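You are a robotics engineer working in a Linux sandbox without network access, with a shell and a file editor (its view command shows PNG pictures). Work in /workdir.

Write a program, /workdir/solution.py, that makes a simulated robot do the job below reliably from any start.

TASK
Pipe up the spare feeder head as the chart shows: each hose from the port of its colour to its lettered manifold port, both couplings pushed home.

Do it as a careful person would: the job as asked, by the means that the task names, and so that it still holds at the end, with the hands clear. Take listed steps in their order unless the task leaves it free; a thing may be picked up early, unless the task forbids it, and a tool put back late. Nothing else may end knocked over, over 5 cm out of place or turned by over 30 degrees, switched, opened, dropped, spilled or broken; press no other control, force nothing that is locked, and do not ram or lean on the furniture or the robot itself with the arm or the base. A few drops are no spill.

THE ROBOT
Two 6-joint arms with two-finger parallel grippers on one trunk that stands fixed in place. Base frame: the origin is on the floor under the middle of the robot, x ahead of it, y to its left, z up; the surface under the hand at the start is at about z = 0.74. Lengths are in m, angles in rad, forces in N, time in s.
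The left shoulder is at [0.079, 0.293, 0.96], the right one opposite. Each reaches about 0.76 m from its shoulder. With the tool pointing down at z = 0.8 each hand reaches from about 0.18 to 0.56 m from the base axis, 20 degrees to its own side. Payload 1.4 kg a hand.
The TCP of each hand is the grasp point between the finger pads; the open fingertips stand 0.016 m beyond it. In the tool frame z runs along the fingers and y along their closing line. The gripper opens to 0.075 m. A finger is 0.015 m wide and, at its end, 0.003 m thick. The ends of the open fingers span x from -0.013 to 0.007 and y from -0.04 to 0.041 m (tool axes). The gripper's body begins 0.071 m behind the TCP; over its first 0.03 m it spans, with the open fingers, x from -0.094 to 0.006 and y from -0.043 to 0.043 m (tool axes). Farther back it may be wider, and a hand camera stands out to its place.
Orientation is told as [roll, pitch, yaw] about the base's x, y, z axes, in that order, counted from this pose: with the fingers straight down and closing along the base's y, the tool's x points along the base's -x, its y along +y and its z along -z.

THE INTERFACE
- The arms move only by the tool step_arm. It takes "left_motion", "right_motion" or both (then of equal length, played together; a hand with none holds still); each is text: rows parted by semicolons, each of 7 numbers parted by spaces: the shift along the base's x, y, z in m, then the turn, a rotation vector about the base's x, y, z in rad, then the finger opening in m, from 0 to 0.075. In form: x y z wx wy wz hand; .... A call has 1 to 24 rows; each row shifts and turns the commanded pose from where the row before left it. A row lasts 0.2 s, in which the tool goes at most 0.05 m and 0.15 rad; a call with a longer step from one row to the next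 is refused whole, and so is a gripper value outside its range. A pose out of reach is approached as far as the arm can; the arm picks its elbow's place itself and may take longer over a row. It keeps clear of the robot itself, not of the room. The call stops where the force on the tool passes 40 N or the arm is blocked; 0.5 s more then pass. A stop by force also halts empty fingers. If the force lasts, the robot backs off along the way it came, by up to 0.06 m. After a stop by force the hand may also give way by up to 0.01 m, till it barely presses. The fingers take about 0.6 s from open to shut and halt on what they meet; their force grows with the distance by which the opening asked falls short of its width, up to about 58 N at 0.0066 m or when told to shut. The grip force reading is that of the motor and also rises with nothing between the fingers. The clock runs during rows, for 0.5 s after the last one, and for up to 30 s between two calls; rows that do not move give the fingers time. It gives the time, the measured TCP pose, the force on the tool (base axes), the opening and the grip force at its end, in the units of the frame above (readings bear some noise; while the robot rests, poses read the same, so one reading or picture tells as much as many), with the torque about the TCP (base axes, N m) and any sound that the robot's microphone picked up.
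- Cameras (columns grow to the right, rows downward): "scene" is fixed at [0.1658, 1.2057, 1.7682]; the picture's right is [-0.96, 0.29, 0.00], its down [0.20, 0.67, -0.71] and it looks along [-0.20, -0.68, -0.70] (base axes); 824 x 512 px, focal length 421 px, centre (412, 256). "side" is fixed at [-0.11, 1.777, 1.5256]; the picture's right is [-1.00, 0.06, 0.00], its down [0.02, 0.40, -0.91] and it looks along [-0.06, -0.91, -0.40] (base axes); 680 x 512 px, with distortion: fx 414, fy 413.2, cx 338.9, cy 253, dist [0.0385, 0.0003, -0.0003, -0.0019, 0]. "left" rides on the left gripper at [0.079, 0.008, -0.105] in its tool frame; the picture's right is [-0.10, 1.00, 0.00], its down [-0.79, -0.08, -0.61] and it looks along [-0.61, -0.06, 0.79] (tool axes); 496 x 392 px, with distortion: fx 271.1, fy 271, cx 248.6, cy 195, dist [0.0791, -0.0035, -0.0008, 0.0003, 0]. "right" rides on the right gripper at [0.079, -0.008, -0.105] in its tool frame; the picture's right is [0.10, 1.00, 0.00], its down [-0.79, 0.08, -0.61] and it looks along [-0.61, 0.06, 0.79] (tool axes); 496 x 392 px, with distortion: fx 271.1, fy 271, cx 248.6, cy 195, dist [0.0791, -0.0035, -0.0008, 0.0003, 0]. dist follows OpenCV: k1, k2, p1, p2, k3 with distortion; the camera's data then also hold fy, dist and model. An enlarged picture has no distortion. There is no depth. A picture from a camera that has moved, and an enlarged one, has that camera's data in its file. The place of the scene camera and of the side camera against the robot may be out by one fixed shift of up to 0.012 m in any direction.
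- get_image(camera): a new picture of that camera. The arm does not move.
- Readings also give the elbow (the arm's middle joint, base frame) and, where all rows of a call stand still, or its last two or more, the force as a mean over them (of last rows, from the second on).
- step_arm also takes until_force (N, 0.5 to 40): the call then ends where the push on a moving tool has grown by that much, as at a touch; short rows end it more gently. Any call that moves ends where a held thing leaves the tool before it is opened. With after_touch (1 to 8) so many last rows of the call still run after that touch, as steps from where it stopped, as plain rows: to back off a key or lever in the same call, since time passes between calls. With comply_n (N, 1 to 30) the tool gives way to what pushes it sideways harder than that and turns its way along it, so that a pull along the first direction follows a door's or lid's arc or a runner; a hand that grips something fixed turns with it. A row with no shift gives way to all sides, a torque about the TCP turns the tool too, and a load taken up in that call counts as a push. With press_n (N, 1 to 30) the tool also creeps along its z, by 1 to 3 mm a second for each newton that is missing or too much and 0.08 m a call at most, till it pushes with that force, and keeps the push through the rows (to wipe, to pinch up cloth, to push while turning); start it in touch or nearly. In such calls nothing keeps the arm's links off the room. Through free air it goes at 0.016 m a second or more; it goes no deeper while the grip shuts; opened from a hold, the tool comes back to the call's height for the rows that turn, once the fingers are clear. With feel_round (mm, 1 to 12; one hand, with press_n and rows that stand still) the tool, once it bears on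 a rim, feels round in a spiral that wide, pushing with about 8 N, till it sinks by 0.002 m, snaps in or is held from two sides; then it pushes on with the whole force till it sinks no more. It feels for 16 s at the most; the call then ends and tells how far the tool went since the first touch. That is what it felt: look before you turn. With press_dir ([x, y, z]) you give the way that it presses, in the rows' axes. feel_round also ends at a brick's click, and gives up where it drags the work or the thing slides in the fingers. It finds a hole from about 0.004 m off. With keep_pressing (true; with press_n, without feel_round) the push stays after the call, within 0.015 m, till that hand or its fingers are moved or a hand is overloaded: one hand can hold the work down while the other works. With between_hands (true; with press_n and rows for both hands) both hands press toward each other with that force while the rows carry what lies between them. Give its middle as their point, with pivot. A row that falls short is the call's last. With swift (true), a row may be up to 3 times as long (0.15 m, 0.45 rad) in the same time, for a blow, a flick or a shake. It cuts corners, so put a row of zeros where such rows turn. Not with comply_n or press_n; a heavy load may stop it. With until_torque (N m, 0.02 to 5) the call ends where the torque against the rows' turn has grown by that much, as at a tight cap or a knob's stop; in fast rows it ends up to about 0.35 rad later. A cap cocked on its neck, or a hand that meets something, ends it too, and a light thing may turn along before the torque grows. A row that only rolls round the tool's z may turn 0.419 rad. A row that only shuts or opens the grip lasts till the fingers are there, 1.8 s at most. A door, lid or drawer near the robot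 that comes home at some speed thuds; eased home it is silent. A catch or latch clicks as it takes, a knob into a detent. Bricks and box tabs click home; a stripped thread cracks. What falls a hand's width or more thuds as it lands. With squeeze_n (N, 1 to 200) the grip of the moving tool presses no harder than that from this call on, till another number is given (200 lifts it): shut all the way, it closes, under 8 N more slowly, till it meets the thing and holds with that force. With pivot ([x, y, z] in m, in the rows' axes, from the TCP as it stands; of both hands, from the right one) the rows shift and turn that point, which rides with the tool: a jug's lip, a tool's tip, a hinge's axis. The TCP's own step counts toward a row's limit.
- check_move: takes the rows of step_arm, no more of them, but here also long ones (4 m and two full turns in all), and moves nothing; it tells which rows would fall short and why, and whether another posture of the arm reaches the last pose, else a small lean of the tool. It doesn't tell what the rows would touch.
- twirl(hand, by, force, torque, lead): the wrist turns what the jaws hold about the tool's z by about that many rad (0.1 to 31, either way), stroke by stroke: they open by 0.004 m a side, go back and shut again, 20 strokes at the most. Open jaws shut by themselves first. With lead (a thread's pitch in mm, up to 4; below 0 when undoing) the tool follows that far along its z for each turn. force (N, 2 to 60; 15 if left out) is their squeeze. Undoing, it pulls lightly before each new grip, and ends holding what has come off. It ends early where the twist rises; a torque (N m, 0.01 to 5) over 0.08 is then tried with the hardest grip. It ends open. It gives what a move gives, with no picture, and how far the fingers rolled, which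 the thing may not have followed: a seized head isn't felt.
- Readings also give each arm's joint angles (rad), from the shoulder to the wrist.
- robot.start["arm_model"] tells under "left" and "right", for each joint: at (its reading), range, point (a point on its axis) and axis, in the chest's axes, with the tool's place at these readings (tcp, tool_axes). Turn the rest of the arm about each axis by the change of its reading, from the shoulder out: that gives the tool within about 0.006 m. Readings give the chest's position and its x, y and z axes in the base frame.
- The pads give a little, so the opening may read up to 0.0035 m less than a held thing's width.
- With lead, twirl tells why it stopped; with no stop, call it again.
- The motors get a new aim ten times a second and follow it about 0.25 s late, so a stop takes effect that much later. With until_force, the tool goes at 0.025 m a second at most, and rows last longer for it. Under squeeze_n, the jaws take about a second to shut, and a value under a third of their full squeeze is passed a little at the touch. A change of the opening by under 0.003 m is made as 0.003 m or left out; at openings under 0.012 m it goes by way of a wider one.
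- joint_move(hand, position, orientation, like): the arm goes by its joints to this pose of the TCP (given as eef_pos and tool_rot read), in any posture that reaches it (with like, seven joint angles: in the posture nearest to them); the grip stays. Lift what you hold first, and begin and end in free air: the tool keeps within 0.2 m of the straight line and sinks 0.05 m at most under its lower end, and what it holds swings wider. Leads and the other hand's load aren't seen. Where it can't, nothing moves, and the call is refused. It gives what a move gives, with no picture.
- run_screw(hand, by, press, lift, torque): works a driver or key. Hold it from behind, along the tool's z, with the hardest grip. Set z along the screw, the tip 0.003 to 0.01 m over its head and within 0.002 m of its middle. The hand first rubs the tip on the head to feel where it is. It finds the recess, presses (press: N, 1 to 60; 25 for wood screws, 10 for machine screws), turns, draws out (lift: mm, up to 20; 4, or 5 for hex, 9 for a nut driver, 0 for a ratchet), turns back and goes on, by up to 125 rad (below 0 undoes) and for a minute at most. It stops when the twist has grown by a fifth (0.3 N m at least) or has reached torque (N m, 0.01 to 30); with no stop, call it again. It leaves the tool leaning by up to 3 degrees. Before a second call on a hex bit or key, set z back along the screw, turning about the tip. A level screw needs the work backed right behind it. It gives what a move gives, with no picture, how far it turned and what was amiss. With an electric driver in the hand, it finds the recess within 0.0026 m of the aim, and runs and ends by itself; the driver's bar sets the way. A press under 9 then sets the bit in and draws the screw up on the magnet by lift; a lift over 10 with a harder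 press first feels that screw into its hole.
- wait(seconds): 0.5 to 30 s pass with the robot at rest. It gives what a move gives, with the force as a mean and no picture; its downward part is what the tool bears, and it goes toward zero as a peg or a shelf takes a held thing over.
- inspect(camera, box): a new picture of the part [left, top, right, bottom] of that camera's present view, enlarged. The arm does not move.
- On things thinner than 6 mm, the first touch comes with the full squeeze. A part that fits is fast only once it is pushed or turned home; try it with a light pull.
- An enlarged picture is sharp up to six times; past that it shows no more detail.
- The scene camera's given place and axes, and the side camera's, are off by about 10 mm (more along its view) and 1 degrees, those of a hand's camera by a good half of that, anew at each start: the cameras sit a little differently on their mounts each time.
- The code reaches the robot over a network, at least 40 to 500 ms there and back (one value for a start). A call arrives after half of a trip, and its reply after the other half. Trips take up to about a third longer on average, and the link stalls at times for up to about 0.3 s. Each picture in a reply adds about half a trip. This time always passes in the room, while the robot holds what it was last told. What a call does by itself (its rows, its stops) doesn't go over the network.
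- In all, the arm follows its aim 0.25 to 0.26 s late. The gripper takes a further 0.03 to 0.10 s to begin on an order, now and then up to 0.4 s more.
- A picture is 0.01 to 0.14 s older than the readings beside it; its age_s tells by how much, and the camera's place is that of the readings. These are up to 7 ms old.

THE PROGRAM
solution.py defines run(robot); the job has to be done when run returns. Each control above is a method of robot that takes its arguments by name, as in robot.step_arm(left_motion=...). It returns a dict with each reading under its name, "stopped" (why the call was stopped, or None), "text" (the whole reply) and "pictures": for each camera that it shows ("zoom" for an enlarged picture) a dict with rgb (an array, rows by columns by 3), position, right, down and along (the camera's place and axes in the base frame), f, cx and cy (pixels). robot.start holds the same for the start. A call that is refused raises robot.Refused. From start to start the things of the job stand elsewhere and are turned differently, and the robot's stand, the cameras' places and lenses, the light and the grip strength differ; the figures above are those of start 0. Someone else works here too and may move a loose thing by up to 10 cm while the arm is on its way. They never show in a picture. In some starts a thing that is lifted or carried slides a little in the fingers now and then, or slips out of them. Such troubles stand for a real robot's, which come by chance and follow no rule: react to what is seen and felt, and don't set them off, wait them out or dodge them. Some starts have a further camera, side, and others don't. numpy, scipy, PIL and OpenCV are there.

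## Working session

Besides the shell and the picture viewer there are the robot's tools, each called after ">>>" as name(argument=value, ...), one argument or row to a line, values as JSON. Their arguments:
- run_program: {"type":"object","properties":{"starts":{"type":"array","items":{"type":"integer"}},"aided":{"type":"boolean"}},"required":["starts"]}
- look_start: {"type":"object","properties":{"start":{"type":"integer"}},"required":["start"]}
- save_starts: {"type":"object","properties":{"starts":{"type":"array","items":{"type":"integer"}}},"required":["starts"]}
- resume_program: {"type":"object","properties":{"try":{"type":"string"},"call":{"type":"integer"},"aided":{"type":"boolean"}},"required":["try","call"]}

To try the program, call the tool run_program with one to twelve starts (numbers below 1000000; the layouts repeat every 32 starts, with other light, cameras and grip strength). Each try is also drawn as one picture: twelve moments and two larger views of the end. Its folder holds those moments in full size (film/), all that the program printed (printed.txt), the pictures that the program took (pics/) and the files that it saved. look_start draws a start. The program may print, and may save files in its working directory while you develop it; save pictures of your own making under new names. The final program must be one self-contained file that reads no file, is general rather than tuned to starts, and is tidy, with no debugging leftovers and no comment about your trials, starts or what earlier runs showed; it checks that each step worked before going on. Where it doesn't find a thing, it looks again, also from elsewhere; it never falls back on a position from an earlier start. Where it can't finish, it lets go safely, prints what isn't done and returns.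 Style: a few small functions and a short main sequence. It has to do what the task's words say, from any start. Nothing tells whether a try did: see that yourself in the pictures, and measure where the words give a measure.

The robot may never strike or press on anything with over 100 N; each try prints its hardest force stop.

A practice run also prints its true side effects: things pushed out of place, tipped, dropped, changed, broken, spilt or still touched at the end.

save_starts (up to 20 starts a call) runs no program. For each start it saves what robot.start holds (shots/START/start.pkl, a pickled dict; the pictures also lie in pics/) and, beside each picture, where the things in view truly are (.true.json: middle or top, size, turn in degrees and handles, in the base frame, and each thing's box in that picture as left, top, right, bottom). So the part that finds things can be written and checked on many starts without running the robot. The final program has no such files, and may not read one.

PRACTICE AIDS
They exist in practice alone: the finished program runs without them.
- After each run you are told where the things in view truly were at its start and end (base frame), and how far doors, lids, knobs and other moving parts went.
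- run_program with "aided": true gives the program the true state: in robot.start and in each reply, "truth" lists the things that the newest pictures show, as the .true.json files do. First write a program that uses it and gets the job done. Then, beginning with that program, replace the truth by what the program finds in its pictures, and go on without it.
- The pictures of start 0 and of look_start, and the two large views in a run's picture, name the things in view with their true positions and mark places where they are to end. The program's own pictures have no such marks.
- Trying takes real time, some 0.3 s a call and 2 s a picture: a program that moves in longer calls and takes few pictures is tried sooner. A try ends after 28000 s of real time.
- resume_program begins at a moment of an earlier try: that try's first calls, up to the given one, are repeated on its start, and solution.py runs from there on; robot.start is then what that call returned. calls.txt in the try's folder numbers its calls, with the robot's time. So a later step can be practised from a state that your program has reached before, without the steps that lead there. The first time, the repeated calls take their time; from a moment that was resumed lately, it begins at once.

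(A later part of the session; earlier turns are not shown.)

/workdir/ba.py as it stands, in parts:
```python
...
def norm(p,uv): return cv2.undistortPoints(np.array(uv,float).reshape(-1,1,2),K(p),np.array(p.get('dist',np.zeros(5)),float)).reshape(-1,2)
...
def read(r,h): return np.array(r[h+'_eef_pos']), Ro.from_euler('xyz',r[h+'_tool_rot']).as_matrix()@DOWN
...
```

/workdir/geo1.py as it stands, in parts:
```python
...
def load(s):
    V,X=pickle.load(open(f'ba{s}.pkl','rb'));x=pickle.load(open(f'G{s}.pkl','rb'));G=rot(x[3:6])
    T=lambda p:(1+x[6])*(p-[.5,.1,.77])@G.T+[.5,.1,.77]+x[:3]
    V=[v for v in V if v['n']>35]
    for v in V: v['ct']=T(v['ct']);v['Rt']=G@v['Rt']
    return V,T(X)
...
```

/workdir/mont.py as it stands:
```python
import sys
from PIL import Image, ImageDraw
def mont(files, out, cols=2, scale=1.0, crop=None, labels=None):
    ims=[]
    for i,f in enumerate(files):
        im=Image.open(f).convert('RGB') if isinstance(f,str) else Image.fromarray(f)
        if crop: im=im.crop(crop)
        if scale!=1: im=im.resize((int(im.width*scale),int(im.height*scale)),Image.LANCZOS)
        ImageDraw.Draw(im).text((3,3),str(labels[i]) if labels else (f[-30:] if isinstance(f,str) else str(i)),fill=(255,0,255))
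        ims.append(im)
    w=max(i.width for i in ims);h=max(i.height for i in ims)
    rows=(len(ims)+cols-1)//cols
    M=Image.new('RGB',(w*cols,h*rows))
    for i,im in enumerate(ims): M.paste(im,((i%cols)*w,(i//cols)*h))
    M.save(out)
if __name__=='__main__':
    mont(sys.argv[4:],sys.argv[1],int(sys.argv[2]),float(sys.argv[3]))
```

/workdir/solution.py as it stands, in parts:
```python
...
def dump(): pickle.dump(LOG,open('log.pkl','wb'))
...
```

View /workdir/v/a.png

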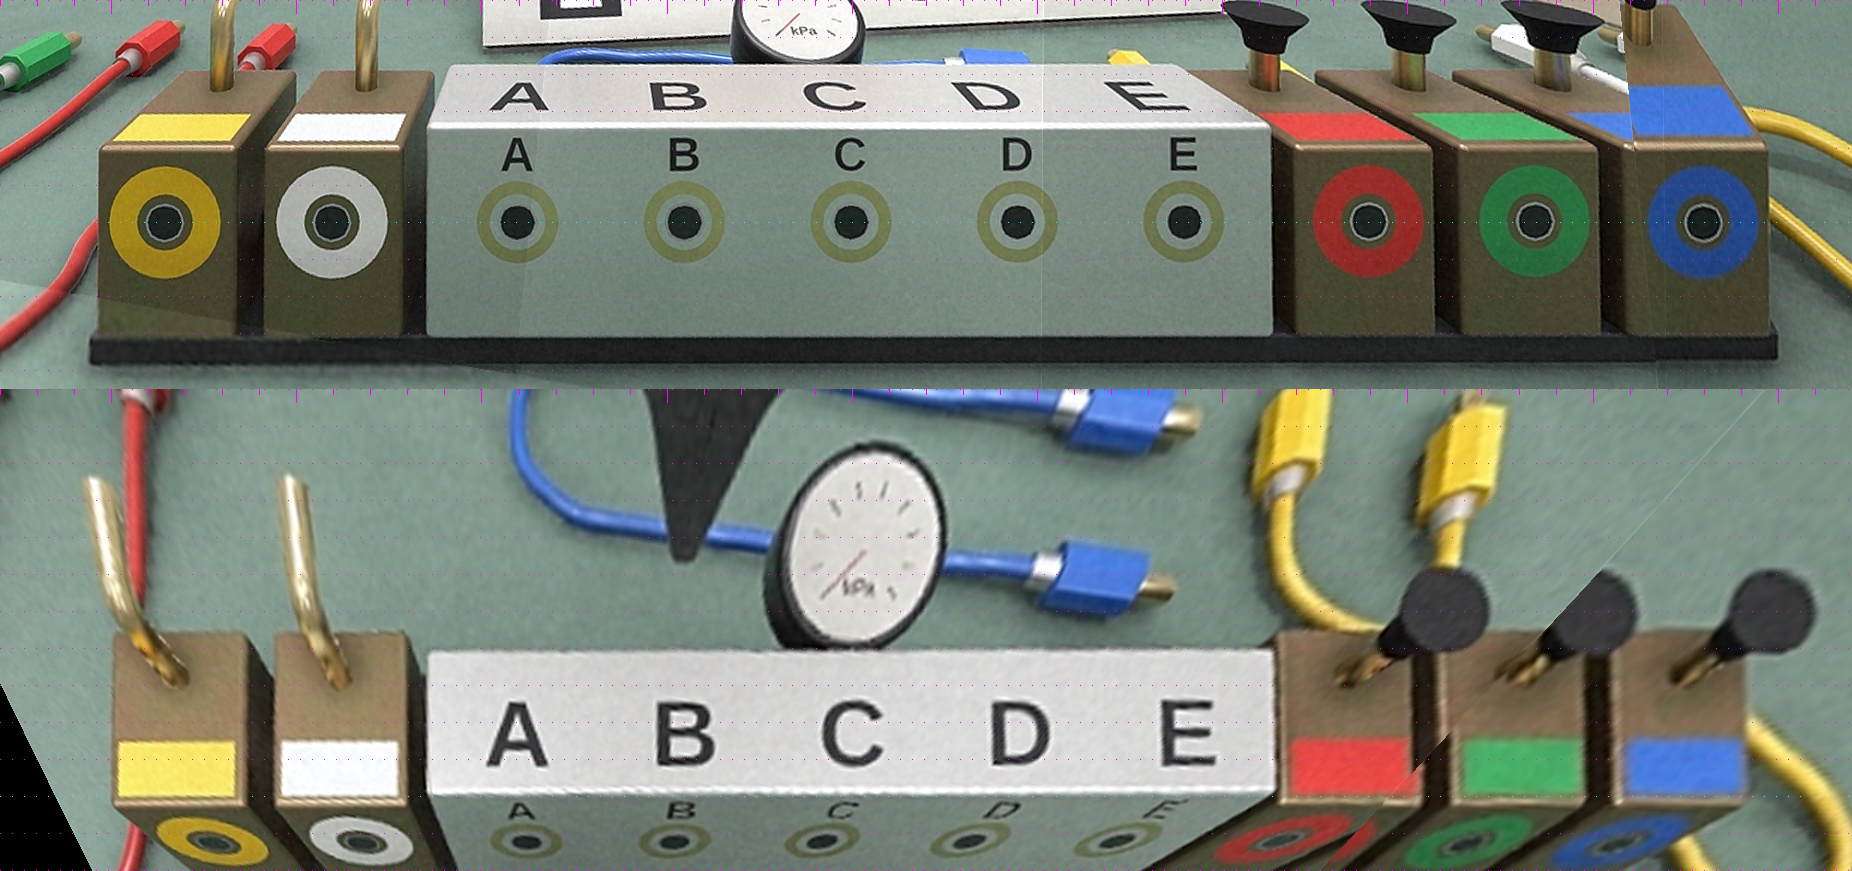

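```bash
cd /workdir
mkdir -p src; cat > src/p1_core.py <<'E'
"""Pipe up the feeder head: five hoses, each from its coloured port to its lettered port."""
import cv2
import numpy as np
from scipy.optimize import least_squares
from scipy.spatial.transform import Rotation

BENCH = 0.74
UP = np.array([0.0, 0.0, 1.0])
FINGERS_DOWN = np.diag([-1.0, 1.0, -1.0])
WIDE = 0.075

# The head, in its own frame: origin in the middle manifold port, x into the ports, y to the left.
PORT_Y = np.array([185, 140, 90, 45, 0, -45, -90, -140, -185, -230]) / 1000
PORT_HEIGHT = 0.036


# ---------------------------------------------------------------- geometry

def turn(vector):
    return cv2.Rodrigues(np.asarray(vector, float))[0]


def turn_between(start, end):
    return Rotation.from_matrix(end @ start.T).as_rotvec()


def unit(vector):
    return vector / np.linalg.norm(vector, axis=-1, keepdims=True)


def frame(point, axes=np.eye(3)):
    pose = np.eye(4)
    pose[:3, :3], pose[:3, 3] = axes, point
    return pose


def place(pose, points):
    return np.asarray(points) @ pose[:3, :3].T + pose[:3, 3]


def nudge(six):
    """The pose for a shift and a rotation vector."""
    return frame(six[:3], turn(six[3:6]))


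def shifted(pose, by):
    return frame(by) @ pose


def hand_axes(yaw, tilt):
    """Fingers down, leant forward by tilt, then turned about the vertical by yaw."""
    return turn(UP * yaw) @ turn([0, -tilt, 0]) @ FINGERS_DOWN


def grid(us, vs):
    """Points (u, v, 0), with u along the rows and v along the columns."""
    u, v = np.meshgrid(us, vs, indexing="ij")
    return np.dstack([u, v, np.zeros_like(u)])


# ---------------------------------------------------------------- arms and cameras

class Arm:
    """One arm. Poses are true ones: the calibrated joint offsets are applied to the readings."""
    JOINTS = [0, 1, 3, 4, 5, 6]

    def __init__(self, robot, side):
        self.robot, self.side = robot, side
        model, chest = robot.start["arm_model"][side], np.array(robot.start["chest position"])
        self.rest, self.limits, self.points, axes = (
            np.array(model[key])[self.JOINTS] for key in ("at", "range", "point", "axis"))
        self.points, self.axes = self.points + chest, unit(axes)
        self.tool = frame(chest + model["tcp"], Rotation.from_matrix(np.transpose(model["tool_axes"])).as_matrix())
        self.offsets, self.mount = np.zeros(6), np.zeros(6)
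        self.grip = WIDE
        self.take(robot.start)
        self.aim = self.read

    def take(self, reply):
        self.reply = reply
        self.joints = np.array(reply[self.side + "_joint angles"])[self.JOINTS]
        self.read = frame(reply[self.side + "_eef_pos"],
                          Rotation.from_euler("xyz", reply[self.side + "_tool_rot"]).as_matrix() @ FINGERS_DOWN)
        self.width = reply[self.side + "_width"]
        self.force = np.array(reply[self.side + "_force"])

    def chain(self, joints):
        """The tool's pose, and a point on each joint's axis with that axis."""
        pose, points, axes = np.eye(4), [], []
        for point, axis, angle in zip(self.points, self.axes, joints - self.rest):
            points.append(place(pose, point))
            axes.append(pose[:3, :3] @ axis)
            spin = turn(axis * angle)
            pose = pose @ frame(point - spin @ point, spin)
        return pose @ self.tool, np.array(points), np.array(axes)

    def correction(self, joints):
        """What takes a pose as read at these joint angles to the true one."""
        return self.chain(joints + self.offsets)[0] @ np.linalg.inv(self.chain(joints)[0])

    @property
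    def pose(self):
        return self.correction(self.joints) @ self.read

    def solve(self, pose, margin=0.05):
        """Joint readings that give this true pose, or None."""
        low, high = self.limits[:, 0] + margin, self.limits[:, 1] - margin
        low[2] = max(low[2], 0.5)
        away = pose[:3, 3] - self.points[0]
        joints = np.array([np.arctan2(away[1], away[0]) * self.axes[0, 2], 0.6, 1.5, 0.8, 1.57, 0.0])
        for _ in range(30):
            now, points, axes = self.chain(joints + self.offsets)
            miss = np.r_[pose[:3, 3] - now[:3, 3], 0.2 * turn_between(now[:3, :3], pose[:3, :3])]
            if np.linalg.norm(miss) < 1e-4:
                return joints
            slope = np.vstack([np.cross(axes, now[:3, 3] - points).T, 0.2 * axes.T])
            step = np.linalg.solve(slope.T @ slope + 1e-4 * np.eye(6), slope.T @ miss)
            joints = np.clip(joints + step * min(1, 0.7 / np.abs(step).max()), low, high)
        return None

    def reading_for(self, pose):
        joints = self.solve(pose, margin=0.0)
        return np.linalg.inv(self.correction(self.joints if joints is None else joints)) @ pose

    def play(self, rows, **options):
        """Run rows (shift, turn) in the frame of the readings. False if they were cut short."""
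        for first in range(0, len(rows), 24):
            part = rows[first:first + 24]
            text = ";".join(" ".join("%.5f" % v for v in (*row, self.grip)) for row in part)
            self.take(self.robot.step_arm(**{self.side + "_motion": text}, **options))
            for row in part:
                self.aim = frame(self.aim[:3, 3] + row[:3], turn(row[3:]) @ self.aim[:3, :3])
            if self.reply["stopped"] or "short" in self.reply["text"]:
                self.aim = self.read
                return False
        return True

    def move(self, *poses, pace=0.04, rest=1, **options):
        """Go through these true poses in straight lines, at pace metres a row."""
        rows, last = [], self.aim
        for goal in map(self.reading_for, poses):
            shift, spin = goal[:3, 3] - last[:3, 3], turn_between(last[:3, :3], goal[:3, :3])
            count = int(max(np.linalg.norm(shift) / pace, np.linalg.norm(spin) / 0.14)) + 1
            rows += [np.r_[shift, spin] / count] * count
            last = goal
        return self.play(rows + [np.zeros(6)] * rest, **options)

    def set_grip(self, width, **options):
        self.grip = width
        self.play([np.zeros(6)] * 2, **options)

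    def look(self, box=None):
        if box is None:
            return Shot(self, self.robot.get_image(camera=self.side)["pictures"][self.side])
        box = [int(v) for v in box]
        return Shot(self, self.robot.inspect(camera=self.side, box=box)["pictures"]["zoom"])


class Shot:
    """A picture of a hand camera."""

    def __init__(self, arm, picture):
        self.arm, self.joints, self.tool_read = arm, arm.joints, arm.read
        self.rgb = picture["rgb"]
        self.focal = np.array([picture["f"], picture.get("fy", picture["f"])])
        self.centre = np.array([picture["cx"], picture["cy"]])
        self.dist = np.array(picture.get("dist", np.zeros(5)), float)
        axes = np.transpose([picture["right"], picture["down"], picture["along"]])
        self.read = frame(picture["position"], Rotation.from_matrix(axes).as_matrix())
        self.update()

    def update(self):
        self.pose = self.arm.correction(self.joints) @ self.read @ nudge(self.arm.mount)

    @property
    def eye(self):
        return self.pose[:3, 3]

    def pixels(self, points, pose=None):
        local = place(np.linalg.inv(self.pose if pose is None else pose), points)
        depth = np.maximum(local[..., 2], 1e-3)
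        x, y = local[..., 0] / depth, local[..., 1] / depth
        k1, k2, p1, p2, k3 = self.dist
        r2 = np.minimum(x * x + y * y, 4)
        gain = 1 + r2 * (k1 + r2 * (k2 + r2 * k3))
        return np.stack([x * gain + 2 * p1 * x * y + p2 * (r2 + 2 * x * x),
                         y * gain + 2 * p2 * x * y + p1 * (r2 + 2 * y * y)], -1) * self.focal + self.centre

    def on_level(self, pixels, height):
        """Where the rays of these pixels meet a level plane."""
        flat = (np.reshape(pixels, (-1, 1, 2)) - self.centre) / self.focal
        flat = cv2.undistortPoints(flat, np.eye(3), self.dist).reshape(-1, 2)
        rays = np.c_[flat, np.ones(len(flat))] @ self.pose[:3, :3].T
        return self.eye + rays * (height - self.eye[2]) / rays[:, 2:]

    def sample(self, points, image=None):
        """The image's values where a grid of points shows; zero outside it."""
        at = self.pixels(points).astype(np.float32)
        image = self.rgb.astype(np.float32) if image is None else image
        return cv2.remap(image, at[..., 0], at[..., 1], cv2.INTER_LINEAR)

E
cat > src/p2_head.py <<'E'

# ---------------------------------------------------------------- the head, and calibration on it

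FACE_STEP = 0.0005


def face_points(head, ys, zs):
    """A grid on the face of the head that holds the ports."""
    return place(head, grid(zs, ys)[..., ::-1])


def disc(radius):
    """A round kernel with a soft edge; the radius is in pixels."""
    span = np.arange(-15, 16)
    return np.clip(radius + 0.5 - np.hypot(*np.meshgrid(span, span)), 0, 1).astype(np.float32)


def holes(shot, head, ys, zs):
    """Pixels of the dark, round holes that show in this part of the head's face."""
    light = shot.sample(face_points(head, ys, zs)).max(axis=2)
    core, rim = disc(0.0046 / FACE_STEP), disc(0.007 / FACE_STEP)
    match = cv2.filter2D(light, -1, (rim - core) / (rim - core).sum() - core / core.sum())
    soft = cv2.GaussianBlur(light, (0, 0), 1.5)
    peaks = (match == cv2.dilate(match, np.ones((21, 21)))) & (match > 4)
    angles = np.linspace(0, 2 * np.pi, 24, endpoint=False)
    circle = np.array([np.cos(angles), np.sin(angles)]) / FACE_STEP
    found = []
    for row, col in np.argwhere(peaks[20:-20, 20:-20]) + 20:
        def around(radius):
            return soft[tuple(np.rint(circle * radius + [[row], [col]]).astype(int))]
        if around(0.009).min() < 1.45 * around(0.002).max() + 4 or around(0.009).max() > 1.6 * around(0.009).min():
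            continue
        fine = [(a - c) / (2 * (a - 2 * b + c)) * FACE_STEP
                for a, b, c in (match[row - 1:row + 2, col], match[row, col - 1:col + 2])]
        found.append(shot.pixels(place(head, [0, ys[col] + fine[1], zs[row] + fine[0]])))
    return np.reshape(found, (-1, 2))


def ports(head):
    return place(head, np.outer(PORT_Y, [0, 1, 0]))


def match_row(shot, pixels, near=None, within=1.0):
    """Match holes to the row of ports: the head's pose, and the pixel of each port that shows."""
    spots = shot.on_level(pixels, BENCH + PORT_HEIGHT)
    spots = spots[:, 0] + 1j * spots[:, 1]
    best, answer = 0, (None, {})
    first, second = np.triu_indices(len(PORT_Y), 1)
    for a in spots:
        for b in spots[spots.imag < a.imag]:
            along = (a - b) / (PORT_Y[first] - PORT_Y[second])
            for k in np.flatnonzero((abs(abs(along) - 1) < 0.15) & (abs(along.real) < 0.5)):
                middle = a - along[k] * PORT_Y[first[k]]
                if near is not None and abs(middle - complex(*near[:2, 3])) > within:
                    continue
                gaps = abs((middle + along[k] * PORT_Y)[:, None] - spots)
                score = np.exp(-(gaps.min(axis=1) / 0.003) ** 2).sum()
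                if score > best:
                    head = frame([middle.real, middle.imag, BENCH + PORT_HEIGHT], turn(UP * np.angle(along[k] / 1j)))
                    seen = {i: pixels[gap.argmin()] for i, gap in enumerate(gaps) if gap.min() < 0.005}
                    best, answer = score, (head, seen)
    return answer


def search_head(shot):
    """Look for the row of ports anywhere in the picture."""
    found = (None, {})
    for ahead in (0.20, 0.26, 0.33):
        wall = frame([shot.eye[0] + ahead, shot.eye[1], BENCH + PORT_HEIGHT])
        pixels = holes(shot, wall, np.arange(-0.36, 0.36, FACE_STEP), np.arange(-0.09, 0.08, FACE_STEP))
        if len(pixels) >= 7:
            found = max(found, match_row(shot, pixels), key=lambda match: len(match[1]))
    return found


def ports_near(shot, head, within):
    """The pixel of each port that shows within this distance of where it is expected."""
    span = np.arange(-within - 0.011, within + 0.011, FACE_STEP)
    seen = {}
    for index, point in enumerate(ports(head)):
        pixels = holes(shot, head, span + PORT_Y[index], span)
        if len(pixels) == 1:
            seen[index] = pixels[0]
    return seen


# The corners of the open fingertips that stand out farthest in the hand's picture, in tool axes.
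TIP_CORNERS = np.array([[0.0, -0.039, 0.016], [0.0, 0.039, 0.016]])


def fingertip_pixels(shot):
    """The two open fingertips against a plain ground, or None."""
    light = cv2.GaussianBlur(shot.rgb.max(axis=2).astype(np.float32), (0, 0), 0.8)
    ground, finger = np.median(light[:len(light) // 4]), np.percentile(light, 8)
    cover = np.clip((0.85 * ground - light) / (0.85 * ground - 1.25 * finger), 0, 1)
    size = max(3, int(0.008 * shot.focal[0]))
    _, labels = cv2.connectedComponents(cv2.morphologyEx(np.uint8(cover > 0.5), cv2.MORPH_OPEN, np.ones((2, 2))))
    tips = []
    for half in np.array_split(np.arange(light.shape[1]), 2):
        rows, cols = np.nonzero(np.isin(labels[:, half], np.setdiff1d(labels[-1, half], [0])))
        if len(rows) == 0 or rows.min() < 5:
            return None
        top = rows.min()
        col = half[0] + cols[rows < top + size].mean()
        strip = cover[top - 3:top + 3, int(col):int(col) + 2].mean(axis=1)
        tips.append([col, top + 2.5 - strip.sum()])
    return np.array(tips)


class Calibration:
    """Fits the head's pose, and each arm's joint offsets and camera mount, to what was seen and felt."""
    SPREAD = np.r_[np.radians([1, 1, 1, 2, 2, 2]), 0.005, 0.005, 0.009, np.radians([0.5, 0.5, 0.5])]

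    def __init__(self, arms):
        self.arms, self.head = arms, None
        self.sightings, self.tips, self.touches = [], [], []

    def misfit(self, values):
        self.head = frame(values[:3], turn(UP * values[3]))
        errors = values[4:].reshape(len(self.arms), -1)
        for arm, error in zip(self.arms, errors):
            arm.offsets, arm.mount = error[:6], error[6:]
        misses = [(errors / self.SPREAD).ravel(), [(values[2] - BENCH - PORT_HEIGHT) / 0.001]]
        for shot, seen in self.sightings:
            shot.update()
            miss = shot.pixels(ports(self.head)[list(seen)]) - np.array(list(seen.values()))
            misses.append(miss.ravel() / shot.focal[0] / 0.0025)
        for shot, pixels in self.tips:
            miss = shot.pixels(place(shot.tool_read, TIP_CORNERS), shot.read @ nudge(shot.arm.mount)) - pixels
            misses.append(miss.ravel() / shot.focal[0] / 0.001)
        for arm, joints, point in self.touches:
            misses.append([(place(arm.correction(joints), point)[2] - BENCH) / 0.0005])
        return np.concatenate(misses)

    def fit(self):
        start = np.r_[self.head[:3, 3], turn_between(np.eye(3), self.head[:3, :3])[2],
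                      np.ravel([(arm.offsets, arm.mount) for arm in self.arms])]
        self.misfit(least_squares(self.misfit, start, loss="soft_l1", f_scale=2.0, x_scale=0.01, max_nfev=25).x)

E
cat > t1.py <<'E'
import pickle,types,time
exec(open('src/p1_core.py').read()+open('src/p2_head.py').read())
np.set_printoptions(precision=4,suppress=True,linewidth=200)
# finger tips from the start pictures
out=[]
for s in range(32):
    st=pickle.load(open(f'shots/{s}/start.pkl','rb'));rb=types.SimpleNamespace(start=st)
    for h in ('left','right'):
        a=Arm(rb,h);p=dict(st['pictures'][h]);p['rgb']=p['rgb'][110:215,130:370];p['cx']-=130;p['cy']-=110
        sh=Shot(a,p);t=fingertip_pixels(sh)
        if t is None: continue
        fl=cv2.undistortPoints(((t-sh.centre)/sh.focal).reshape(-1,1,2),np.eye(3),sh.dist).reshape(-1,2)
        C=np.linalg.inv(a.read)@sh.read;d=np.c_[fl,[1,1]]@C[:3,:3].T
        lam=np.linalg.lstsq(np.c_[-d[0],d[1]],[0,.078,0],rcond=None)[0]
        P=C[:3,3]+d*lam[:,None];out.append(np.r_[P.mean(0),P[1]-P[0]]*1000)
out=np.array(out);ok=np.abs(out[:,[3,5]]).max(1)<3;print(ok.sum(),out[ok].mean(0),out[ok].std(0))
E
python3 t1.py
```

```text
33 [ 5.9752  0.7529 16.8493  0.0989 77.9904  0.0602] [ 9.8492  5.5311 15.1978  0.7279  0.0209  0.4489]
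```

```bash
cd /workdir; df -h . | tail -1; sed -i 's/\[\[0.0, -0.039, 0.016\], \[0.0, 0.039, 0.016\]\]/[[0.003, -0.039, 0.016], [0.003, 0.039, 0.016]]/' src/p2_head.py
cat > src/dev.py <<'E'


# ================= DEV ONLY
import pickle as _pk, time as _tm, traceback as _tb
np.set_printoptions(precision=4, suppress=True, linewidth=200)
_LOG = []
def dbg(*a):
    with open('dbg.txt', 'a') as f: print('[%d]' % len(_LOG), *a, file=f)
class _Rec:
    def __init__(s, r): s._r = r; s.start = r.start; s.Refused = r.Refused; s.last = r.start
    def __getattr__(s, n):
        def call(**k):
            x = getattr(s._r, n)(**k); s.last = x
            y = dict(x); y['pictures'] = {c: {a: b for a, b in p.items() if a != 'rgb'} for c, p in x.get('pictures', {}).items()}
            _LOG.append((n, k, y)); return x
        return call
_run = run
def run(robot):
    r = _Rec(robot); t = _tm.time(); c = _tm.process_time()
    try: _run(r)
    except Exception: dbg(_tb.format_exc()); print(_tb.format_exc()[-600:])
    finally:
        _pk.dump(({k: v for k, v in robot.start.items() if k != 'pictures'}, _LOG), open('log.pkl', 'wb'))
        dbg('real %.0f cpu %.0f' % (_tm.time() - t, _tm.process_time() - c))
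E
cat > exp.py <<'E'

def view_of(target, distance, yaw, tilt):
    """A pose from which the target shows in the open part of the picture, above the fingertips."""
    axes = hand_axes(np.radians(yaw), np.radians(tilt))
    return frame(target - axes @ (np.array([-0.36, 0, 0.93]) * distance + [0.079, 0, -0.105]), axes)

def home(arm): return frame([0.22, 0.46 if arm.side=='left' else -0.46, 0.98], hand_axes(0.7 if arm.side=='left' else -0.7, 0.1))

def calibrate(arms):
    cal = Calibration(arms)
    left, right = arms
    right.move(home(right))
    for arm in arms:
        arm.grip = WIDE
        arm.move(frame([0.29, 0.16 if arm is left else 0.0, 0.95], hand_axes(0, 0.1)), frame([0.29, 0.16 if arm is left else 0.0, 0.87], hand_axes(0, 0)))
        shot = arm.look([115, 50, 385, 215])
        tips = fingertip_pixels(shot); dbg('tips', tips)
        cal.tips.append((shot, tips))
        arm.grip = 0.0
        if arm is left:
            arm.move(frame([0.33, 0.16, 0.95], hand_axes(0, 0.44)))
            shot = arm.look()
            cal.head, seen = search_head(shot); dbg('head', cal.head[:3, 3], list(seen))
            cal.sightings.append((shot, seen)); cal.fit()
        views = [(0,.30,0,25), (-.12,.27,-35,20), (0.08,.24,0,38), (0.05,.28,45,20), (-.15,.24,0,33)] if arm is left else [(-.15,.28,20,25), (-.1,.3,55,20), (-.18,.24,0,38), (-.2, .28,-25,25)]
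        for y, d, yaw, tilt in views:
            pose = view_of(place(cal.head, [0, y, 0]), d, yaw, tilt)
            if arm.solve(pose) is None: dbg('no reach', y, d, yaw, tilt); continue
            ok = arm.move(pose)
            shot = arm.look()
            head, seen = match_row(shot, holes(shot, cal.head, np.arange(-0.29, 0.25, FACE_STEP), np.arange(-0.045, 0.045, FACE_STEP)), cal.head, 0.035)
            if len(seen) >= 4:
                cal.sightings.append((shot, seen)); cal.fit()
            dbg(arm.side, ok, pose[:3, 3], list(seen), cal.head[:3, 3], np.degrees(arm.offsets), arm.mount)
        spots = [(.33, .15), (.33, .52), (.60, .55), (.60,.36), (.60, .15)] if arm is left else [(.60, -.05), (.60, -.24), (.33, -.18)]
        for x, y in spots:
            yaw = np.degrees(np.arctan2(y - arm.points[0][1], x - arm.points[0][0])) * 0.6
            for tilt in (5, 10, 15, 20, 25, 30):
                pose = view_of(np.array([x, y, BENCH]), 0.33, yaw, tilt)
                if arm.solve(pose) is not None: break
            ok = arm.move(pose); arm.look(); dbg('view', x, y, tilt, ok, pose[:3, 3])
        arm.move(home(arm))
    return cal

def run(robot):
    arms = [Arm(robot, 'left'), Arm(robot, 'right')]
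    cal = calibrate(arms)
    _pk.dump((cal.head, [(a.offsets, a.mount) for a in arms]), open('cal.pkl', 'wb'))
E
cat src/p1_core.py src/p2_head.py exp.py src/dev.py > solution.py
```

```text
/dev/vda        252G  1.7G   80G   3% /
```

>>> run_program(
  starts=[0,1,2,7],
  aided=true,
)

```text
start 0: the program ran to its end; ended at 49 s after 32 calls; force stops 0; side effects: none; picture: runs/005_start0/film.png
truly, at the start (base frame, m): green hose middle [0.326, 0.572, 0.744]; green coupling middle [0.452, 0.591, 0.748], turned -95.0 degrees; green coupling middle [0.447, 0.531, 0.748], turned -95.0 degrees; red hose middle [0.51, 0.415, 0.744]; red coupling middle [0.629, 0.417, 0.748], turned -92.0 degrees; red coupling middle [0.628, 0.357, 0.748], turned -92.0 degrees; blue hose middle [0.667, 0.249, 0.744]; blue coupling middle [0.695, 0.124, 0.748], turned 179.0 degrees; blue coupling middle [0.635, 0.125, 0.748], turned 179.0 degrees; yellow hose middle [0.525, -0.094, 0.747]; yellow coupling middle [0.64, -0.045, 0.748], turned -123.0 degrees; yellow coupling middle [0.607, -0.096, 0.749], turned -123.0 degrees; white hose middle [0.567, -0.11, 0.752]; white coupling middle [0.68, -0.112, 0.748], turned -106.0 degrees; white coupling middle [0.663, -0.17, 0.748], turned -106.0 degrees; end cone middle [0.483, -0.605, 0.751], turned -90.0 degrees
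truly, at the end (base frame, m): green hose middle [0.326, 0.572, 0.744]; green coupling middle [0.452, 0.591, 0.748], turned -95.0 degrees; green coupling middle [0.447, 0.531, 0.748], turned -95.0 degrees; red hose middle [0.51, 0.415, 0.744]; red coupling middle [0.629, 0.417, 0.748], turned -92.0 degrees; red coupling middle [0.628, 0.357, 0.748], turned -92.0 degrees; blue hose middle [0.667, 0.249, 0.744]; blue coupling middle [0.695, 0.124, 0.748], turned 179.0 degrees; blue coupling middle [0.635, 0.125, 0.748], turned 179.0 degrees; yellow hose middle [0.525, -0.094, 0.747]; yellow coupling middle [0.64, -0.045, 0.748], turned -123.0 degrees; yellow coupling middle [0.607, -0.096, 0.749], turned -123.0 degrees; white hose middle [0.567, -0.11, 0.752]; white coupling middle [0.68, -0.112, 0.748], turned -106.0 degrees; white coupling middle [0.663, -0.17, 0.748], turned -106.0 degrees; jogger pad middle [0.323, 0.685, 0.751], turned 0.0 degrees
nts(flat, np.eye(3), self.dist).reshape(-1, 2)
           ~~~~~~~~~~~~~~~~~~~^^^^^^^^^^^^^^^^^^^^^^^^^^^^
cv2.error: OpenCV(4.12.0) /io/opencv/modules/calib3d/src/undistort.dispatch.cpp:347: error: (-215:Assertion failed) CV_IS_MAT(_src) && CV_IS_MAT(_dst) && (_src->rows == 1 || _src->cols == 1) && (_dst->rows == 1 || _dst->cols == 1) && _src->cols + _src->rows - 1 == _dst->rows + _dst->cols - 1 && (CV_MAT_TYPE(_src->type) == CV_32FC2 || CV_MAT_TYPE(_src->type) == CV_64FC2) && (CV_MAT_TYPE(_dst->type) == CV_32FC2 || CV_MAT_TYPE(_dst->type) == CV_64FC2) in function 'cvUndistortPointsInternal'

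start 1: the program ran to its end; ended at 57 s after 43 calls; force stops 0; side effects: none; picture: runs/005_start1/film.png
truly, at the start (base frame, m): green hose middle [0.449, 0.487, 0.744]; green coupling middle [0.545, 0.571, 0.748], turned -63.0 degrees; green coupling middle [0.573, 0.518, 0.748], turned -63.0 degrees; red hose middle [0.528, 0.528, 0.752]; red coupling middle [0.646, 0.506, 0.748], turned -107.0 degrees; red coupling middle [0.629, 0.448, 0.748], turned -106.0 degrees; blue hose middle [0.646, 0.142, 0.744]; blue coupling middle [0.652, 0.014, 0.748], turned 169.0 degrees; blue coupling middle [0.593, 0.026, 0.748], turned 169.0 degrees; yellow hose middle [0.489, -0.157, 0.744]; yellow coupling middle [0.612, -0.122, 0.748], turned -88.0 degrees; yellow coupling middle [0.614, -0.182, 0.748], turned -88.0 degrees; white hose middle [0.323, -0.264, 0.744]; white coupling middle [0.447, -0.234, 0.748], turned -90.0 degrees; white coupling middle [0.447, -0.294, 0.748], turned -90.0 degrees; jogger pad middle [0.323, 0.685, 0.751], turned 0.0 degrees
truly, at the end (base frame, m): green hose middle [0.449, 0.487, 0.744]; green coupling middle [0.545, 0.571, 0.748], turned -63.0 degrees; green coupling middle [0.573, 0.518, 0.748], turned -63.0 degrees; red hose middle [0.528, 0.528, 0.752]; red coupling middle [0.646, 0.506, 0.748], turned -107.0 degrees; red coupling middle [0.629, 0.448, 0.748], turned -106.0 degrees; blue hose middle [0.646, 0.142, 0.744]; blue coupling middle [0.652, 0.014, 0.748], turned 169.0 degrees; blue coupling middle [0.593, 0.026, 0.748], turned 169.0 degrees; yellow hose middle [0.489, -0.157, 0.744]; yellow coupling middle [0.612, -0.122, 0.748], turned -88.0 degrees; yellow coupling middle [0.614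, -0.182, 0.748], turned -88.0 degrees; white hose middle [0.323, -0.264, 0.744]; white coupling middle [0.447, -0.234, 0.748], turned -90.0 degrees; white coupling middle [0.447, -0.294, 0.748], turned -90.0 degrees; end cone middle [0.483, -0.605, 0.751], turned -90.0 degrees

start 2: the program ran to its end; ended at 53 s after 37 calls; force stops 0; side effects: none; picture: runs/005_start2/film.png
truly, at the start (base frame, m): green hose middle [0.55, 0.546, 0.744]; green coupling middle [0.667, 0.5, 0.748], turned -127.0 degrees; green coupling middle [0.634, 0.448, 0.748], turned -125.0 degrees; red hose middle [0.506, 0.604, 0.746]; red coupling middle [0.619, 0.558, 0.749], turned -120.0 degrees; red coupling middle [0.624, 0.587, 0.75], turned -88.0 degrees; blue hose middle [0.596, 0.169, 0.744]; blue coupling middle [0.644, 0.052, 0.748], turned -170.0 degrees; blue coupling middle [0.585, 0.041, 0.748], turned -170.0 degrees; yellow hose middle [0.376, -0.045, 0.744]; yellow coupling middle [0.503, -0.06, 0.748], turned -110.0 degrees; yellow coupling middle [0.482, -0.116, 0.748], turned -110.0 degrees; white hose middle [0.563, -0.186, 0.744]; white coupling middle [0.679, -0.132, 0.748], turned -79.0 degrees; white coupling middle [0.69, -0.191, 0.748], turned -79.0 degrees; end cone middle [0.483, -0.555, 0.751], turned -90.0 degrees
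truly, at the end (base frame, m): green hose middle [0.55, 0.546, 0.744]; green coupling middle [0.667, 0.5, 0.748], turned -127.0 degrees; green coupling middle [0.634, 0.448, 0.748], turned -125.0 degrees; red hose middle [0.506, 0.604, 0.746]; red coupling middle [0.619, 0.558, 0.749], turned -120.0 degrees; red coupling middle [0.624, 0.587, 0.75], turned -88.0 degrees; blue hose middle [0.596, 0.169, 0.744]; blue coupling middle [0.644, 0.052, 0.748], turned -170.0 degrees; blue coupling middle [0.585, 0.041, 0.748], turned -170.0 degrees; yellow hose middle [0.376, -0.045, 0.744]; yellow coupling middle [0.503, -0.06, 0.748], turned -110.0 degrees; yellow coupling middle [0.482, -0.116, 0.748], turned -110.0 degrees; white hose middle [0.563, -0.186, 0.744]; white coupling middle [0.679, -0.132, 0.748], turned -79.0 degrees; white coupling middle [0.69, -0.191, 0.748], turned -79.0 degrees; end cone middle [0.483, -0.555, 0.751], turned -90.0 degrees

start 7: the program ran to its end; ended at 61 s after 43 calls; force stops 0; side effects: none; picture: runs/005_start7/film.png
truly, at the start (base frame, m): green hose middle [0.553, 0.518, 0.744]; green coupling middle [0.68, 0.536, 0.748], turned -96.0 degrees; green coupling middle [0.674, 0.476, 0.748], turned -96.0 degrees; red hose middle [0.495, 0.376, 0.779]; red coupling middle [0.564, 0.463, 0.75], turned -34.0 degrees; red coupling middle [0.603, 0.397, 0.75], turned -37.0 degrees; blue hose middle [0.605, 0.194, 0.744]; blue coupling middle [0.664, 0.081, 0.748], turned -166.0 degrees; blue coupling middle [0.605, 0.067, 0.748], turned -166.0 degrees; yellow hose middle [0.517, -0.11, 0.744]; yellow coupling middle [0.621, -0.032, 0.748], turned -88.0 degrees; yellow coupling middle [0.623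, -0.092, 0.748], turned -88.0 degrees; white hose middle [0.328, -0.261, 0.744]; white coupling middle [0.448, -0.219, 0.748], turned -84.0 degrees; white coupling middle [0.454, -0.278, 0.748], turned -84.0 degrees; end cone middle [0.483, -0.605, 0.751], turned -90.0 degrees
truly, at the end (base frame, m): green hose middle [0.553, 0.518, 0.744]; green coupling middle [0.68, 0.536, 0.748], turned -96.0 degrees; green coupling middle [0.674, 0.476, 0.748], turned -96.0 degrees; red hose middle [0.495, 0.376, 0.779]; red coupling middle [0.564, 0.463, 0.75], turned -34.0 degrees; red coupling middle [0.603, 0.397, 0.75], turned -37.0 degrees; blue hose middle [0.605, 0.194, 0.744]; blue coupling middle [0.664, 0.081, 0.748], turned -166.0 degrees; blue coupling middle [0.605, 0.067, 0.748], turned -166.0 degrees; yellow hose middle [0.517, -0.11, 0.744]; yellow coupling middle [0.621, -0.032, 0.748], turned -88.0 degrees; yellow coupling middle [0.623, -0.092, 0.748], turned -88.0 degrees; white hose middle [0.328, -0.261, 0.744]; white coupling middle [0.448, -0.219, 0.748], turned -84.0 degrees; white coupling middle [0.454, -0.278, 0.748], turned -84.0 degrees; jogger pad middle [0.323, 0.685, 0.751], turned 0.0 degrees
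```

```bash
cd /workdir; cat > lg.py <<'E'
import pickle,glob,json,types,numpy as np,cv2
from mont import mont
np.set_printoptions(precision=4,suppress=True,linewidth=200)
def load(d):
    st,L=pickle.load(open(f'runs/{d}/log.pkl','rb'))
    F=sorted([f for f in glob.glob(f'runs/{d}/pics/*.png') if not f.split('/')[-1].startswith('000')],key=lambda f:int(f.split('/')[-1].split('_')[0]));i=0
    for n,k,r in L:
        for c,p in r['pictures'].items(): p['file']=F[i];i+=1
    return st,L
def img(p): return cv2.imread(p['file'])[...,::-1].copy()
def pics(d,lo=0,hi=10**6):
    return [(i+1,p['file']) for i,(n,k,r) in enumerate(load(d)[1]) for p in r['pictures'].values() if lo<=i+1<=hi]
def show(d,lo=0,hi=10**6,cols=4,scale=1,only=None,out='v/a.png'):
    P=[p for p in pics(d,lo,hi) if only is None or p[0] in only];mont([f for i,f in P],out,cols,scale,labels=[i for i,f in P])
def shots(d,G,cal=None):
    "yield (call number, Shot, reply) ; G = namespace with Arm, Shot"
    st,L=load(d);rb=types.SimpleNamespace(start=st);A={h:G['Arm'](rb,h) for h in ('left','right')}
    if cal:
        for a,(o,m) in zip(A.values(),cal): a.offsets,a.mount=o,m
    for i,(n,k,r) in enumerate(L):
        if 'left_eef_pos' in r:
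            for a in A.values(): a.take(r)
        for p in r['pictures'].values():
            if k['camera'] in A:
                s=G['Shot'](A[k['camera']],{**p,'rgb':img(p)});s.width=A[k['camera']].width
                yield i+1,s,r
E
for s in 0 1 2 7; do cut -c1-220 runs/005_start$s/dbg.txt | grep -v '^  '; done; python3 -c "
from lg import *
show('005_start0',cols=4,scale=.8,only=[6,8,10,12,14,18,20,22,24,26,29,32])"
```

```text
[3] tips [[130.05   245.7229]
 [405.6562 219.8855]]
[5] head [0.4995 0.1695 0.776 ] [0, 1, 2, 3, 4, 5, 6, 7, 8, 9]
[7] left True [0.3735 0.1571 0.9216] [0, 2, 3, 4, 5, 6, 7, 8, 9] [0.47   0.1721 0.7761] [ 0.     -0.0088  1.1138  1.864  -0.6118  3.7803] [-0.0059  0.0069 -0.0006  0.0002 -0.0023  0.0049]
[9] left True [0.4171 0.0906 0.9071] [5, 6, 7, 8, 9] [0.4616 0.168  0.7756] [ 0.      0.334   0.0619  3.8441 -0.8541  2.4061] [-0.0013  0.0077 -0.0015  0.005  -0.0317 -0.0003]
[11] left True [0.3852 0.248  0.8642] [2, 3, 4, 5, 6] [0.4635 0.1652 0.7755] [-0.      0.7009 -0.2838  3.4859 -1.3447  2.2531] [-0.0031  0.0082 -0.0015  0.0084 -0.0203  0.0013]
[13] left True [0.4125 0.1631 0.9141] [0, 1, 2, 3, 4, 5] [0.466  0.164  0.7752] [-0.      1.1534 -0.1313  2.3908 -1.82    1.9301] [-0.0059  0.0081 -0.003   0.0059 -0.0018  0.005 ]
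[15] left True [0.3926 0.014  0.8703] [4, 5, 6, 7, 8, 9] [0.4647 0.1624 0.7752] [ 0.      1.3274 -0.0383  2.2393 -2.2511  2.096 ] [-0.0065  0.0071 -0.0043 -0.0022  0.0026  0.0071]
[17] view 0.33 0.15 5 True [0.2754 0.1671 0.9377]
[19] view 0.33 0.52 5 True [0.2775 0.4972 0.9377]
[21] view 0.6 0.55 15 True [0.5124 0.5267 0.9247]
[23] view 0.6 0.36 10 True [0.5259 0.3551 0.9319]
[25] view 0.6 0.15 15 True [0.5105 0.1647 0.9247]
[28] tips [[114.4688 237.2213]
 [405.3636 261.0701]]
[30] right True [ 0.3822 -0.0168  0.9068] [] [0.4647 0.1624 0.7752] [-0. -0. -0. -0. -0. -0.] [ 0. -0. -0. -0.  0. -0.]
[32] Traceback (most recent call last):
cv2.error: OpenCV(4.12.0) /io/opencv/modules/calib3d/src/undistort.dispatch.cpp:347: error: (-215:Assertion failed) CV_IS_MAT(_src) && CV_IS_MAT(_dst) && (_src->rows == 1 || _src->cols == 1) && (_dst->rows == 1 || _dst->


[32] real 59 cpu 3
[3] tips [[ 89.4    260.059 ]
 [403.5952 234.0272]]
[5] head [0.4758 0.1648 0.776 ] [0, 1, 2, 3, 4, 5, 6, 7]
[7] left True [0.3758 0.1778 0.9214] [2, 3, 4, 5, 6, 7, 8, 9] [0.4749 0.1763 0.776 ] [-0.      0.1653  0.2647  0.9883  1.202  -1.4787] [-0.0006  0.0018  0.0177  0.0009  0.0015 -0.0021]
[9] left True [0.4191 0.0948 0.9071] [5, 6, 7, 8] [0.4717 0.1752 0.7755] [ 0.      1.0801 -1.3379  2.8528  1.688  -1.4467] [ 0.0036  0.0025  0.0178  0.007  -0.029  -0.0068]
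[11] left True [0.3951 0.2552 0.864 ] [2, 3, 4, 5, 6] [0.4678 0.1788 0.7739] [ 0.      0.4907 -0.5412  2.9421  2.1575 -0.8415] [ 0.0048  0.0029  0.018   0.0103 -0.0375 -0.0081]
[13] left True [0.4167 0.1767 0.9125] [0, 1, 2, 3, 4, 5] [0.4721 0.1776 0.7713] [ 0.      0.7951  0.7193  0.0387  1.4328 -1.4736] [ 0.      0.0041  0.0158  0.0173 -0.0014 -0.0033]
[15] left True [0.4002 0.0276 0.8664] [4, 5, 6, 7, 8, 9] [0.4754 0.1779 0.7748] [-0.      0.6417  0.7418 -0.3603  1.5204 -0.8909] [-0.0011  0.0033  0.0151  0.0101  0.0065 -0.0012]
[17] view 0.33 0.15 5 True [0.2754 0.1672 0.9377]
[19] view 0.33 0.52 5 True [0.2775 0.4972 0.9377]
[21] view 0.6 0.55 15 True [0.5124 0.5267 0.9247]
[23] view 0.6 0.36 10 True [0.5259 0.3551 0.9319]
[25] view 0.6 0.15 15 True [0.5105 0.1647 0.9247]
[28] tips [[119.4516 261.194 ]
 [422.2791 285.5   ]]
[30] right True [ 0.3962 -0.0013  0.9064] [1, 2, 3, 4, 5, 7, 8] [0.4719 0.1677 0.7772] [ 2.0383  1.121  -0.4211 -0.7607 -0.6256  0.1676] [-0.0065 -0.0028  0.0131  0.0058 -0.0061 -0.0005]
[32] right True [ 0.4211 -0.0034  0.9308] [] [0.4719 0.1677 0.7772] [ 2.0383  1.121  -0.4211 -0.7607 -0.6256  0.1676] [-0.0065 -0.0028  0.0131  0.0058 -0.0061 -0.0005]
[34] right True [ 0.3914 -0.0123  0.8658] [4, 5, 7, 8] [0.4688 0.1572 0.7751] [ 2.6713  2.7009 -0.7228 -0.857  -0.2777  2.8731] [-0.0016 -0.0053  0.012  -0.0147 -0.0408 -0.0045]
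[36] right True [ 0.3831 -0.0065  0.9067] [6, 7, 8, 9] [0.4489 0.1099 0.7755] [ 0.8848  0.8905 -5.9996 20.3707 -7.5231 11.1353] [ 0.0114 -0.0294  0.0139 -0.2004 -0.1351 -0.0093]
[38] view 0.6 -0.05 15 True [ 0.5124 -0.0733  0.9247]
[40] view 0.6 -0.24 10 True [ 0.5259 -0.2449  0.9319]
[42] view 0.33 -0.18 5 True [ 0.2745 -0.1942  0.9377]
[43] real 75 cpu 8
[3] tips [[ 93.7429 266.9617]
 [357.5405 244.0399]]
[5] head [0.4807 0.2883 0.776 ] [2, 3, 4, 5, 6, 7, 8]
[7] left True [0.3893 0.2926 0.9214] [2, 3, 4, 5, 6, 7, 8] [0.4732 0.3167 0.776 ] [0.     0.3191 0.456  1.4912 2.2501 1.4177] [ 0.0076 -0.001  -0.0063 -0.0145 -0.013   0.0006]
[9] left True [0.422  0.2352 0.907 ] [4, 5, 6, 7, 8] [0.4716 0.3067 0.7758] [ 0.      0.1104  0.0157  2.4958  1.0882 -0.9039] [ 0.0098 -0.0002 -0.0062 -0.0095 -0.0264 -0.0008]
[11] left True [0.3946 0.3867 0.8644] [4, 5, 6] [0.4716 0.3067 0.7758] [ 0.      0.1104  0.0157  2.4958  1.0882 -0.9039] [ 0.0098 -0.0002 -0.0062 -0.0095 -0.0264 -0.0008]
[13] left True [0.4206 0.3046 0.9144] [2, 4, 5, 6] [0.4688 0.3138 0.7753] [-0.      0.8385 -0.1076  1.9518  1.5942 -0.3342] [ 0.0072  0.002  -0.0101  0.003  -0.0109  0.0007]
[15] left True [0.3975 0.1638 0.8704] [4, 5, 6, 7, 8] [0.4737 0.3152 0.7755] [-0.      0.7714  0.4178  0.5257  1.8052  0.1527] [ 0.0058  0.0022 -0.0114  0.0029 -0.0017  0.0026]
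[17] view 0.33 0.15 5 True [0.2754 0.1671 0.9377]
[19] view 0.33 0.52 5 True [0.2775 0.4972 0.9377]
[21] view 0.6 0.55 15 True [0.5124 0.5267 0.9247]
[23] view 0.6 0.36 10 True [0.5259 0.3551 0.9319]
[25] view 0.6 0.15 15 True [0.5105 0.1647 0.9247]
[28] tips [[121.8684 261.408 ]
 [393.6111 281.5   ]]
[28] no reach -0.15 0.28 20 25
[28] no reach -0.1 0.3 55 20
[30] right True [0.3969 0.1352 0.8641] [4, 5, 6, 7, 8] [0.4738 0.3223 0.7754] [ 1.0158 -0.7582 -0.2347  0.4834 -1.2287  2.6128] [-0.0035 -0.003  -0.0033  0.0015 -0.0047  0.0072]
[30] no reach -0.2 0.28 -25 25
[32] view 0.6 -0.05 15 True [ 0.5124 -0.0733  0.9247]
[34] view 0.6 -0.24 10 True [ 0.5259 -0.2449  0.9319]
[36] view 0.33 -0.18 5 True [ 0.2745 -0.1942  0.9377]
[37] real 66 cpu 4
[3] tips [[122.4375 262.3188]
 [391.5143 238.5713]]
[5] head [0.4924 0.1723 0.776 ] [1, 2, 3, 4, 5, 6, 7, 8, 9]
[7] left True [0.3789 0.1622 0.9215] [0, 2, 3, 4, 5, 6, 7, 8, 9] [0.4769 0.1692 0.7761] [-0.      0.6632  0.1505  0.4445 -0.8486  4.0867] [-0.0028  0.0027 -0.0037 -0.0021  0.0002  0.0039]
[9] left True [0.4243 0.0877 0.9072] [4, 5, 6, 7, 8, 9] [0.4665 0.1676 0.7755] [ 0.      0.8258 -0.8657  3.0886 -0.3997  3.357 ] [ 0.0053  0.0036 -0.0042  0.0037 -0.0514 -0.0032]
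[11] left True [0.39   0.2475 0.8641] [0, 2, 3, 4, 5, 6, 7] [0.465  0.1673 0.7739] [ 0.      0.9812 -0.9314  3.1239 -0.6791  3.6173] [ 0.0042  0.0043 -0.0045  0.0081 -0.0445 -0.0026]
[13] left True [0.4139 0.1652 0.9124] [0, 1, 2, 3, 4, 5, 6] [0.4656 0.1649 0.7736] [ 0.      1.9332 -1.2377  2.3583 -1.6851  3.1428] [-0.      0.0031 -0.0089 -0.0028 -0.0159  0.0026]
[15] left True [0.3928 0.015  0.8687] [4, 5, 6, 7, 8, 9] [0.4697 0.1665 0.7754] [ 0.      1.4479 -0.7961  1.6059 -1.2001  3.4209] [-0.0005  0.0037 -0.0083  0.0016 -0.0133  0.0025]
[17] view 0.33 0.15 5 True [0.2754 0.1671 0.9377]
[19] view 0.33 0.52 5 True [0.2775 0.4972 0.9377]
[21] view 0.6 0.55 15 True [0.5124 0.5267 0.9247]
[23] view 0.6 0.36 10 True [0.5259 0.3551 0.9319]
[25] view 0.6 0.15 15 True [0.5105 0.1647 0.9247]
[28] tips [[115.9211 232.4164]
 [406.85   260.3051]]
[30] right True [ 0.3885 -0.0127  0.907 ] [1, 2, 3, 4, 5, 6, 7, 8, 9] [0.4706 0.1691 0.7753] [ 0.3714 -0.579  -0.0135  0.9176 -1.1964 -1.2912] [-0.0043  0.0032  0.0072 -0.0013  0.0011 -0.0105]
[32] right True [ 0.4208 -0.002   0.9289] [6, 7, 8] [0.4706 0.1691 0.7753] [ 0.3714 -0.579  -0.0135  0.9176 -1.1964 -1.2912] [-0.0043  0.0032  0.0072 -0.0013  0.0011 -0.0105]
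[34] right True [ 0.392  -0.0109  0.8639] [4, 5, 6, 7, 8, 9] [0.4728 0.1758 0.7754] [ 0.9488 -0.1418  0.0376 -0.6288 -0.6514 -1.9907] [-0.0041  0.0036  0.007   0.0012 -0.0004 -0.0104]
[36] right True [0.3986 0.0119 0.9071] [5, 6, 7, 8, 9] [0.4735 0.178  0.7754] [ 1.0987 -0.5804  1.4422 -3.0488 -0.3397 -2.8212] [-0.0039  0.0062  0.0072  0.0207 -0.0016 -0.0096]
[38] view 0.6 -0.05 15 True [ 0.5124 -0.0733  0.9247]
[40] view 0.6 -0.24 10 True [ 0.5259 -0.2449  0.9319]
[42] view 0.33 -0.18 5 True [ 0.2745 -0.1942  0.9377]
[43] real 73 cpu 6
```

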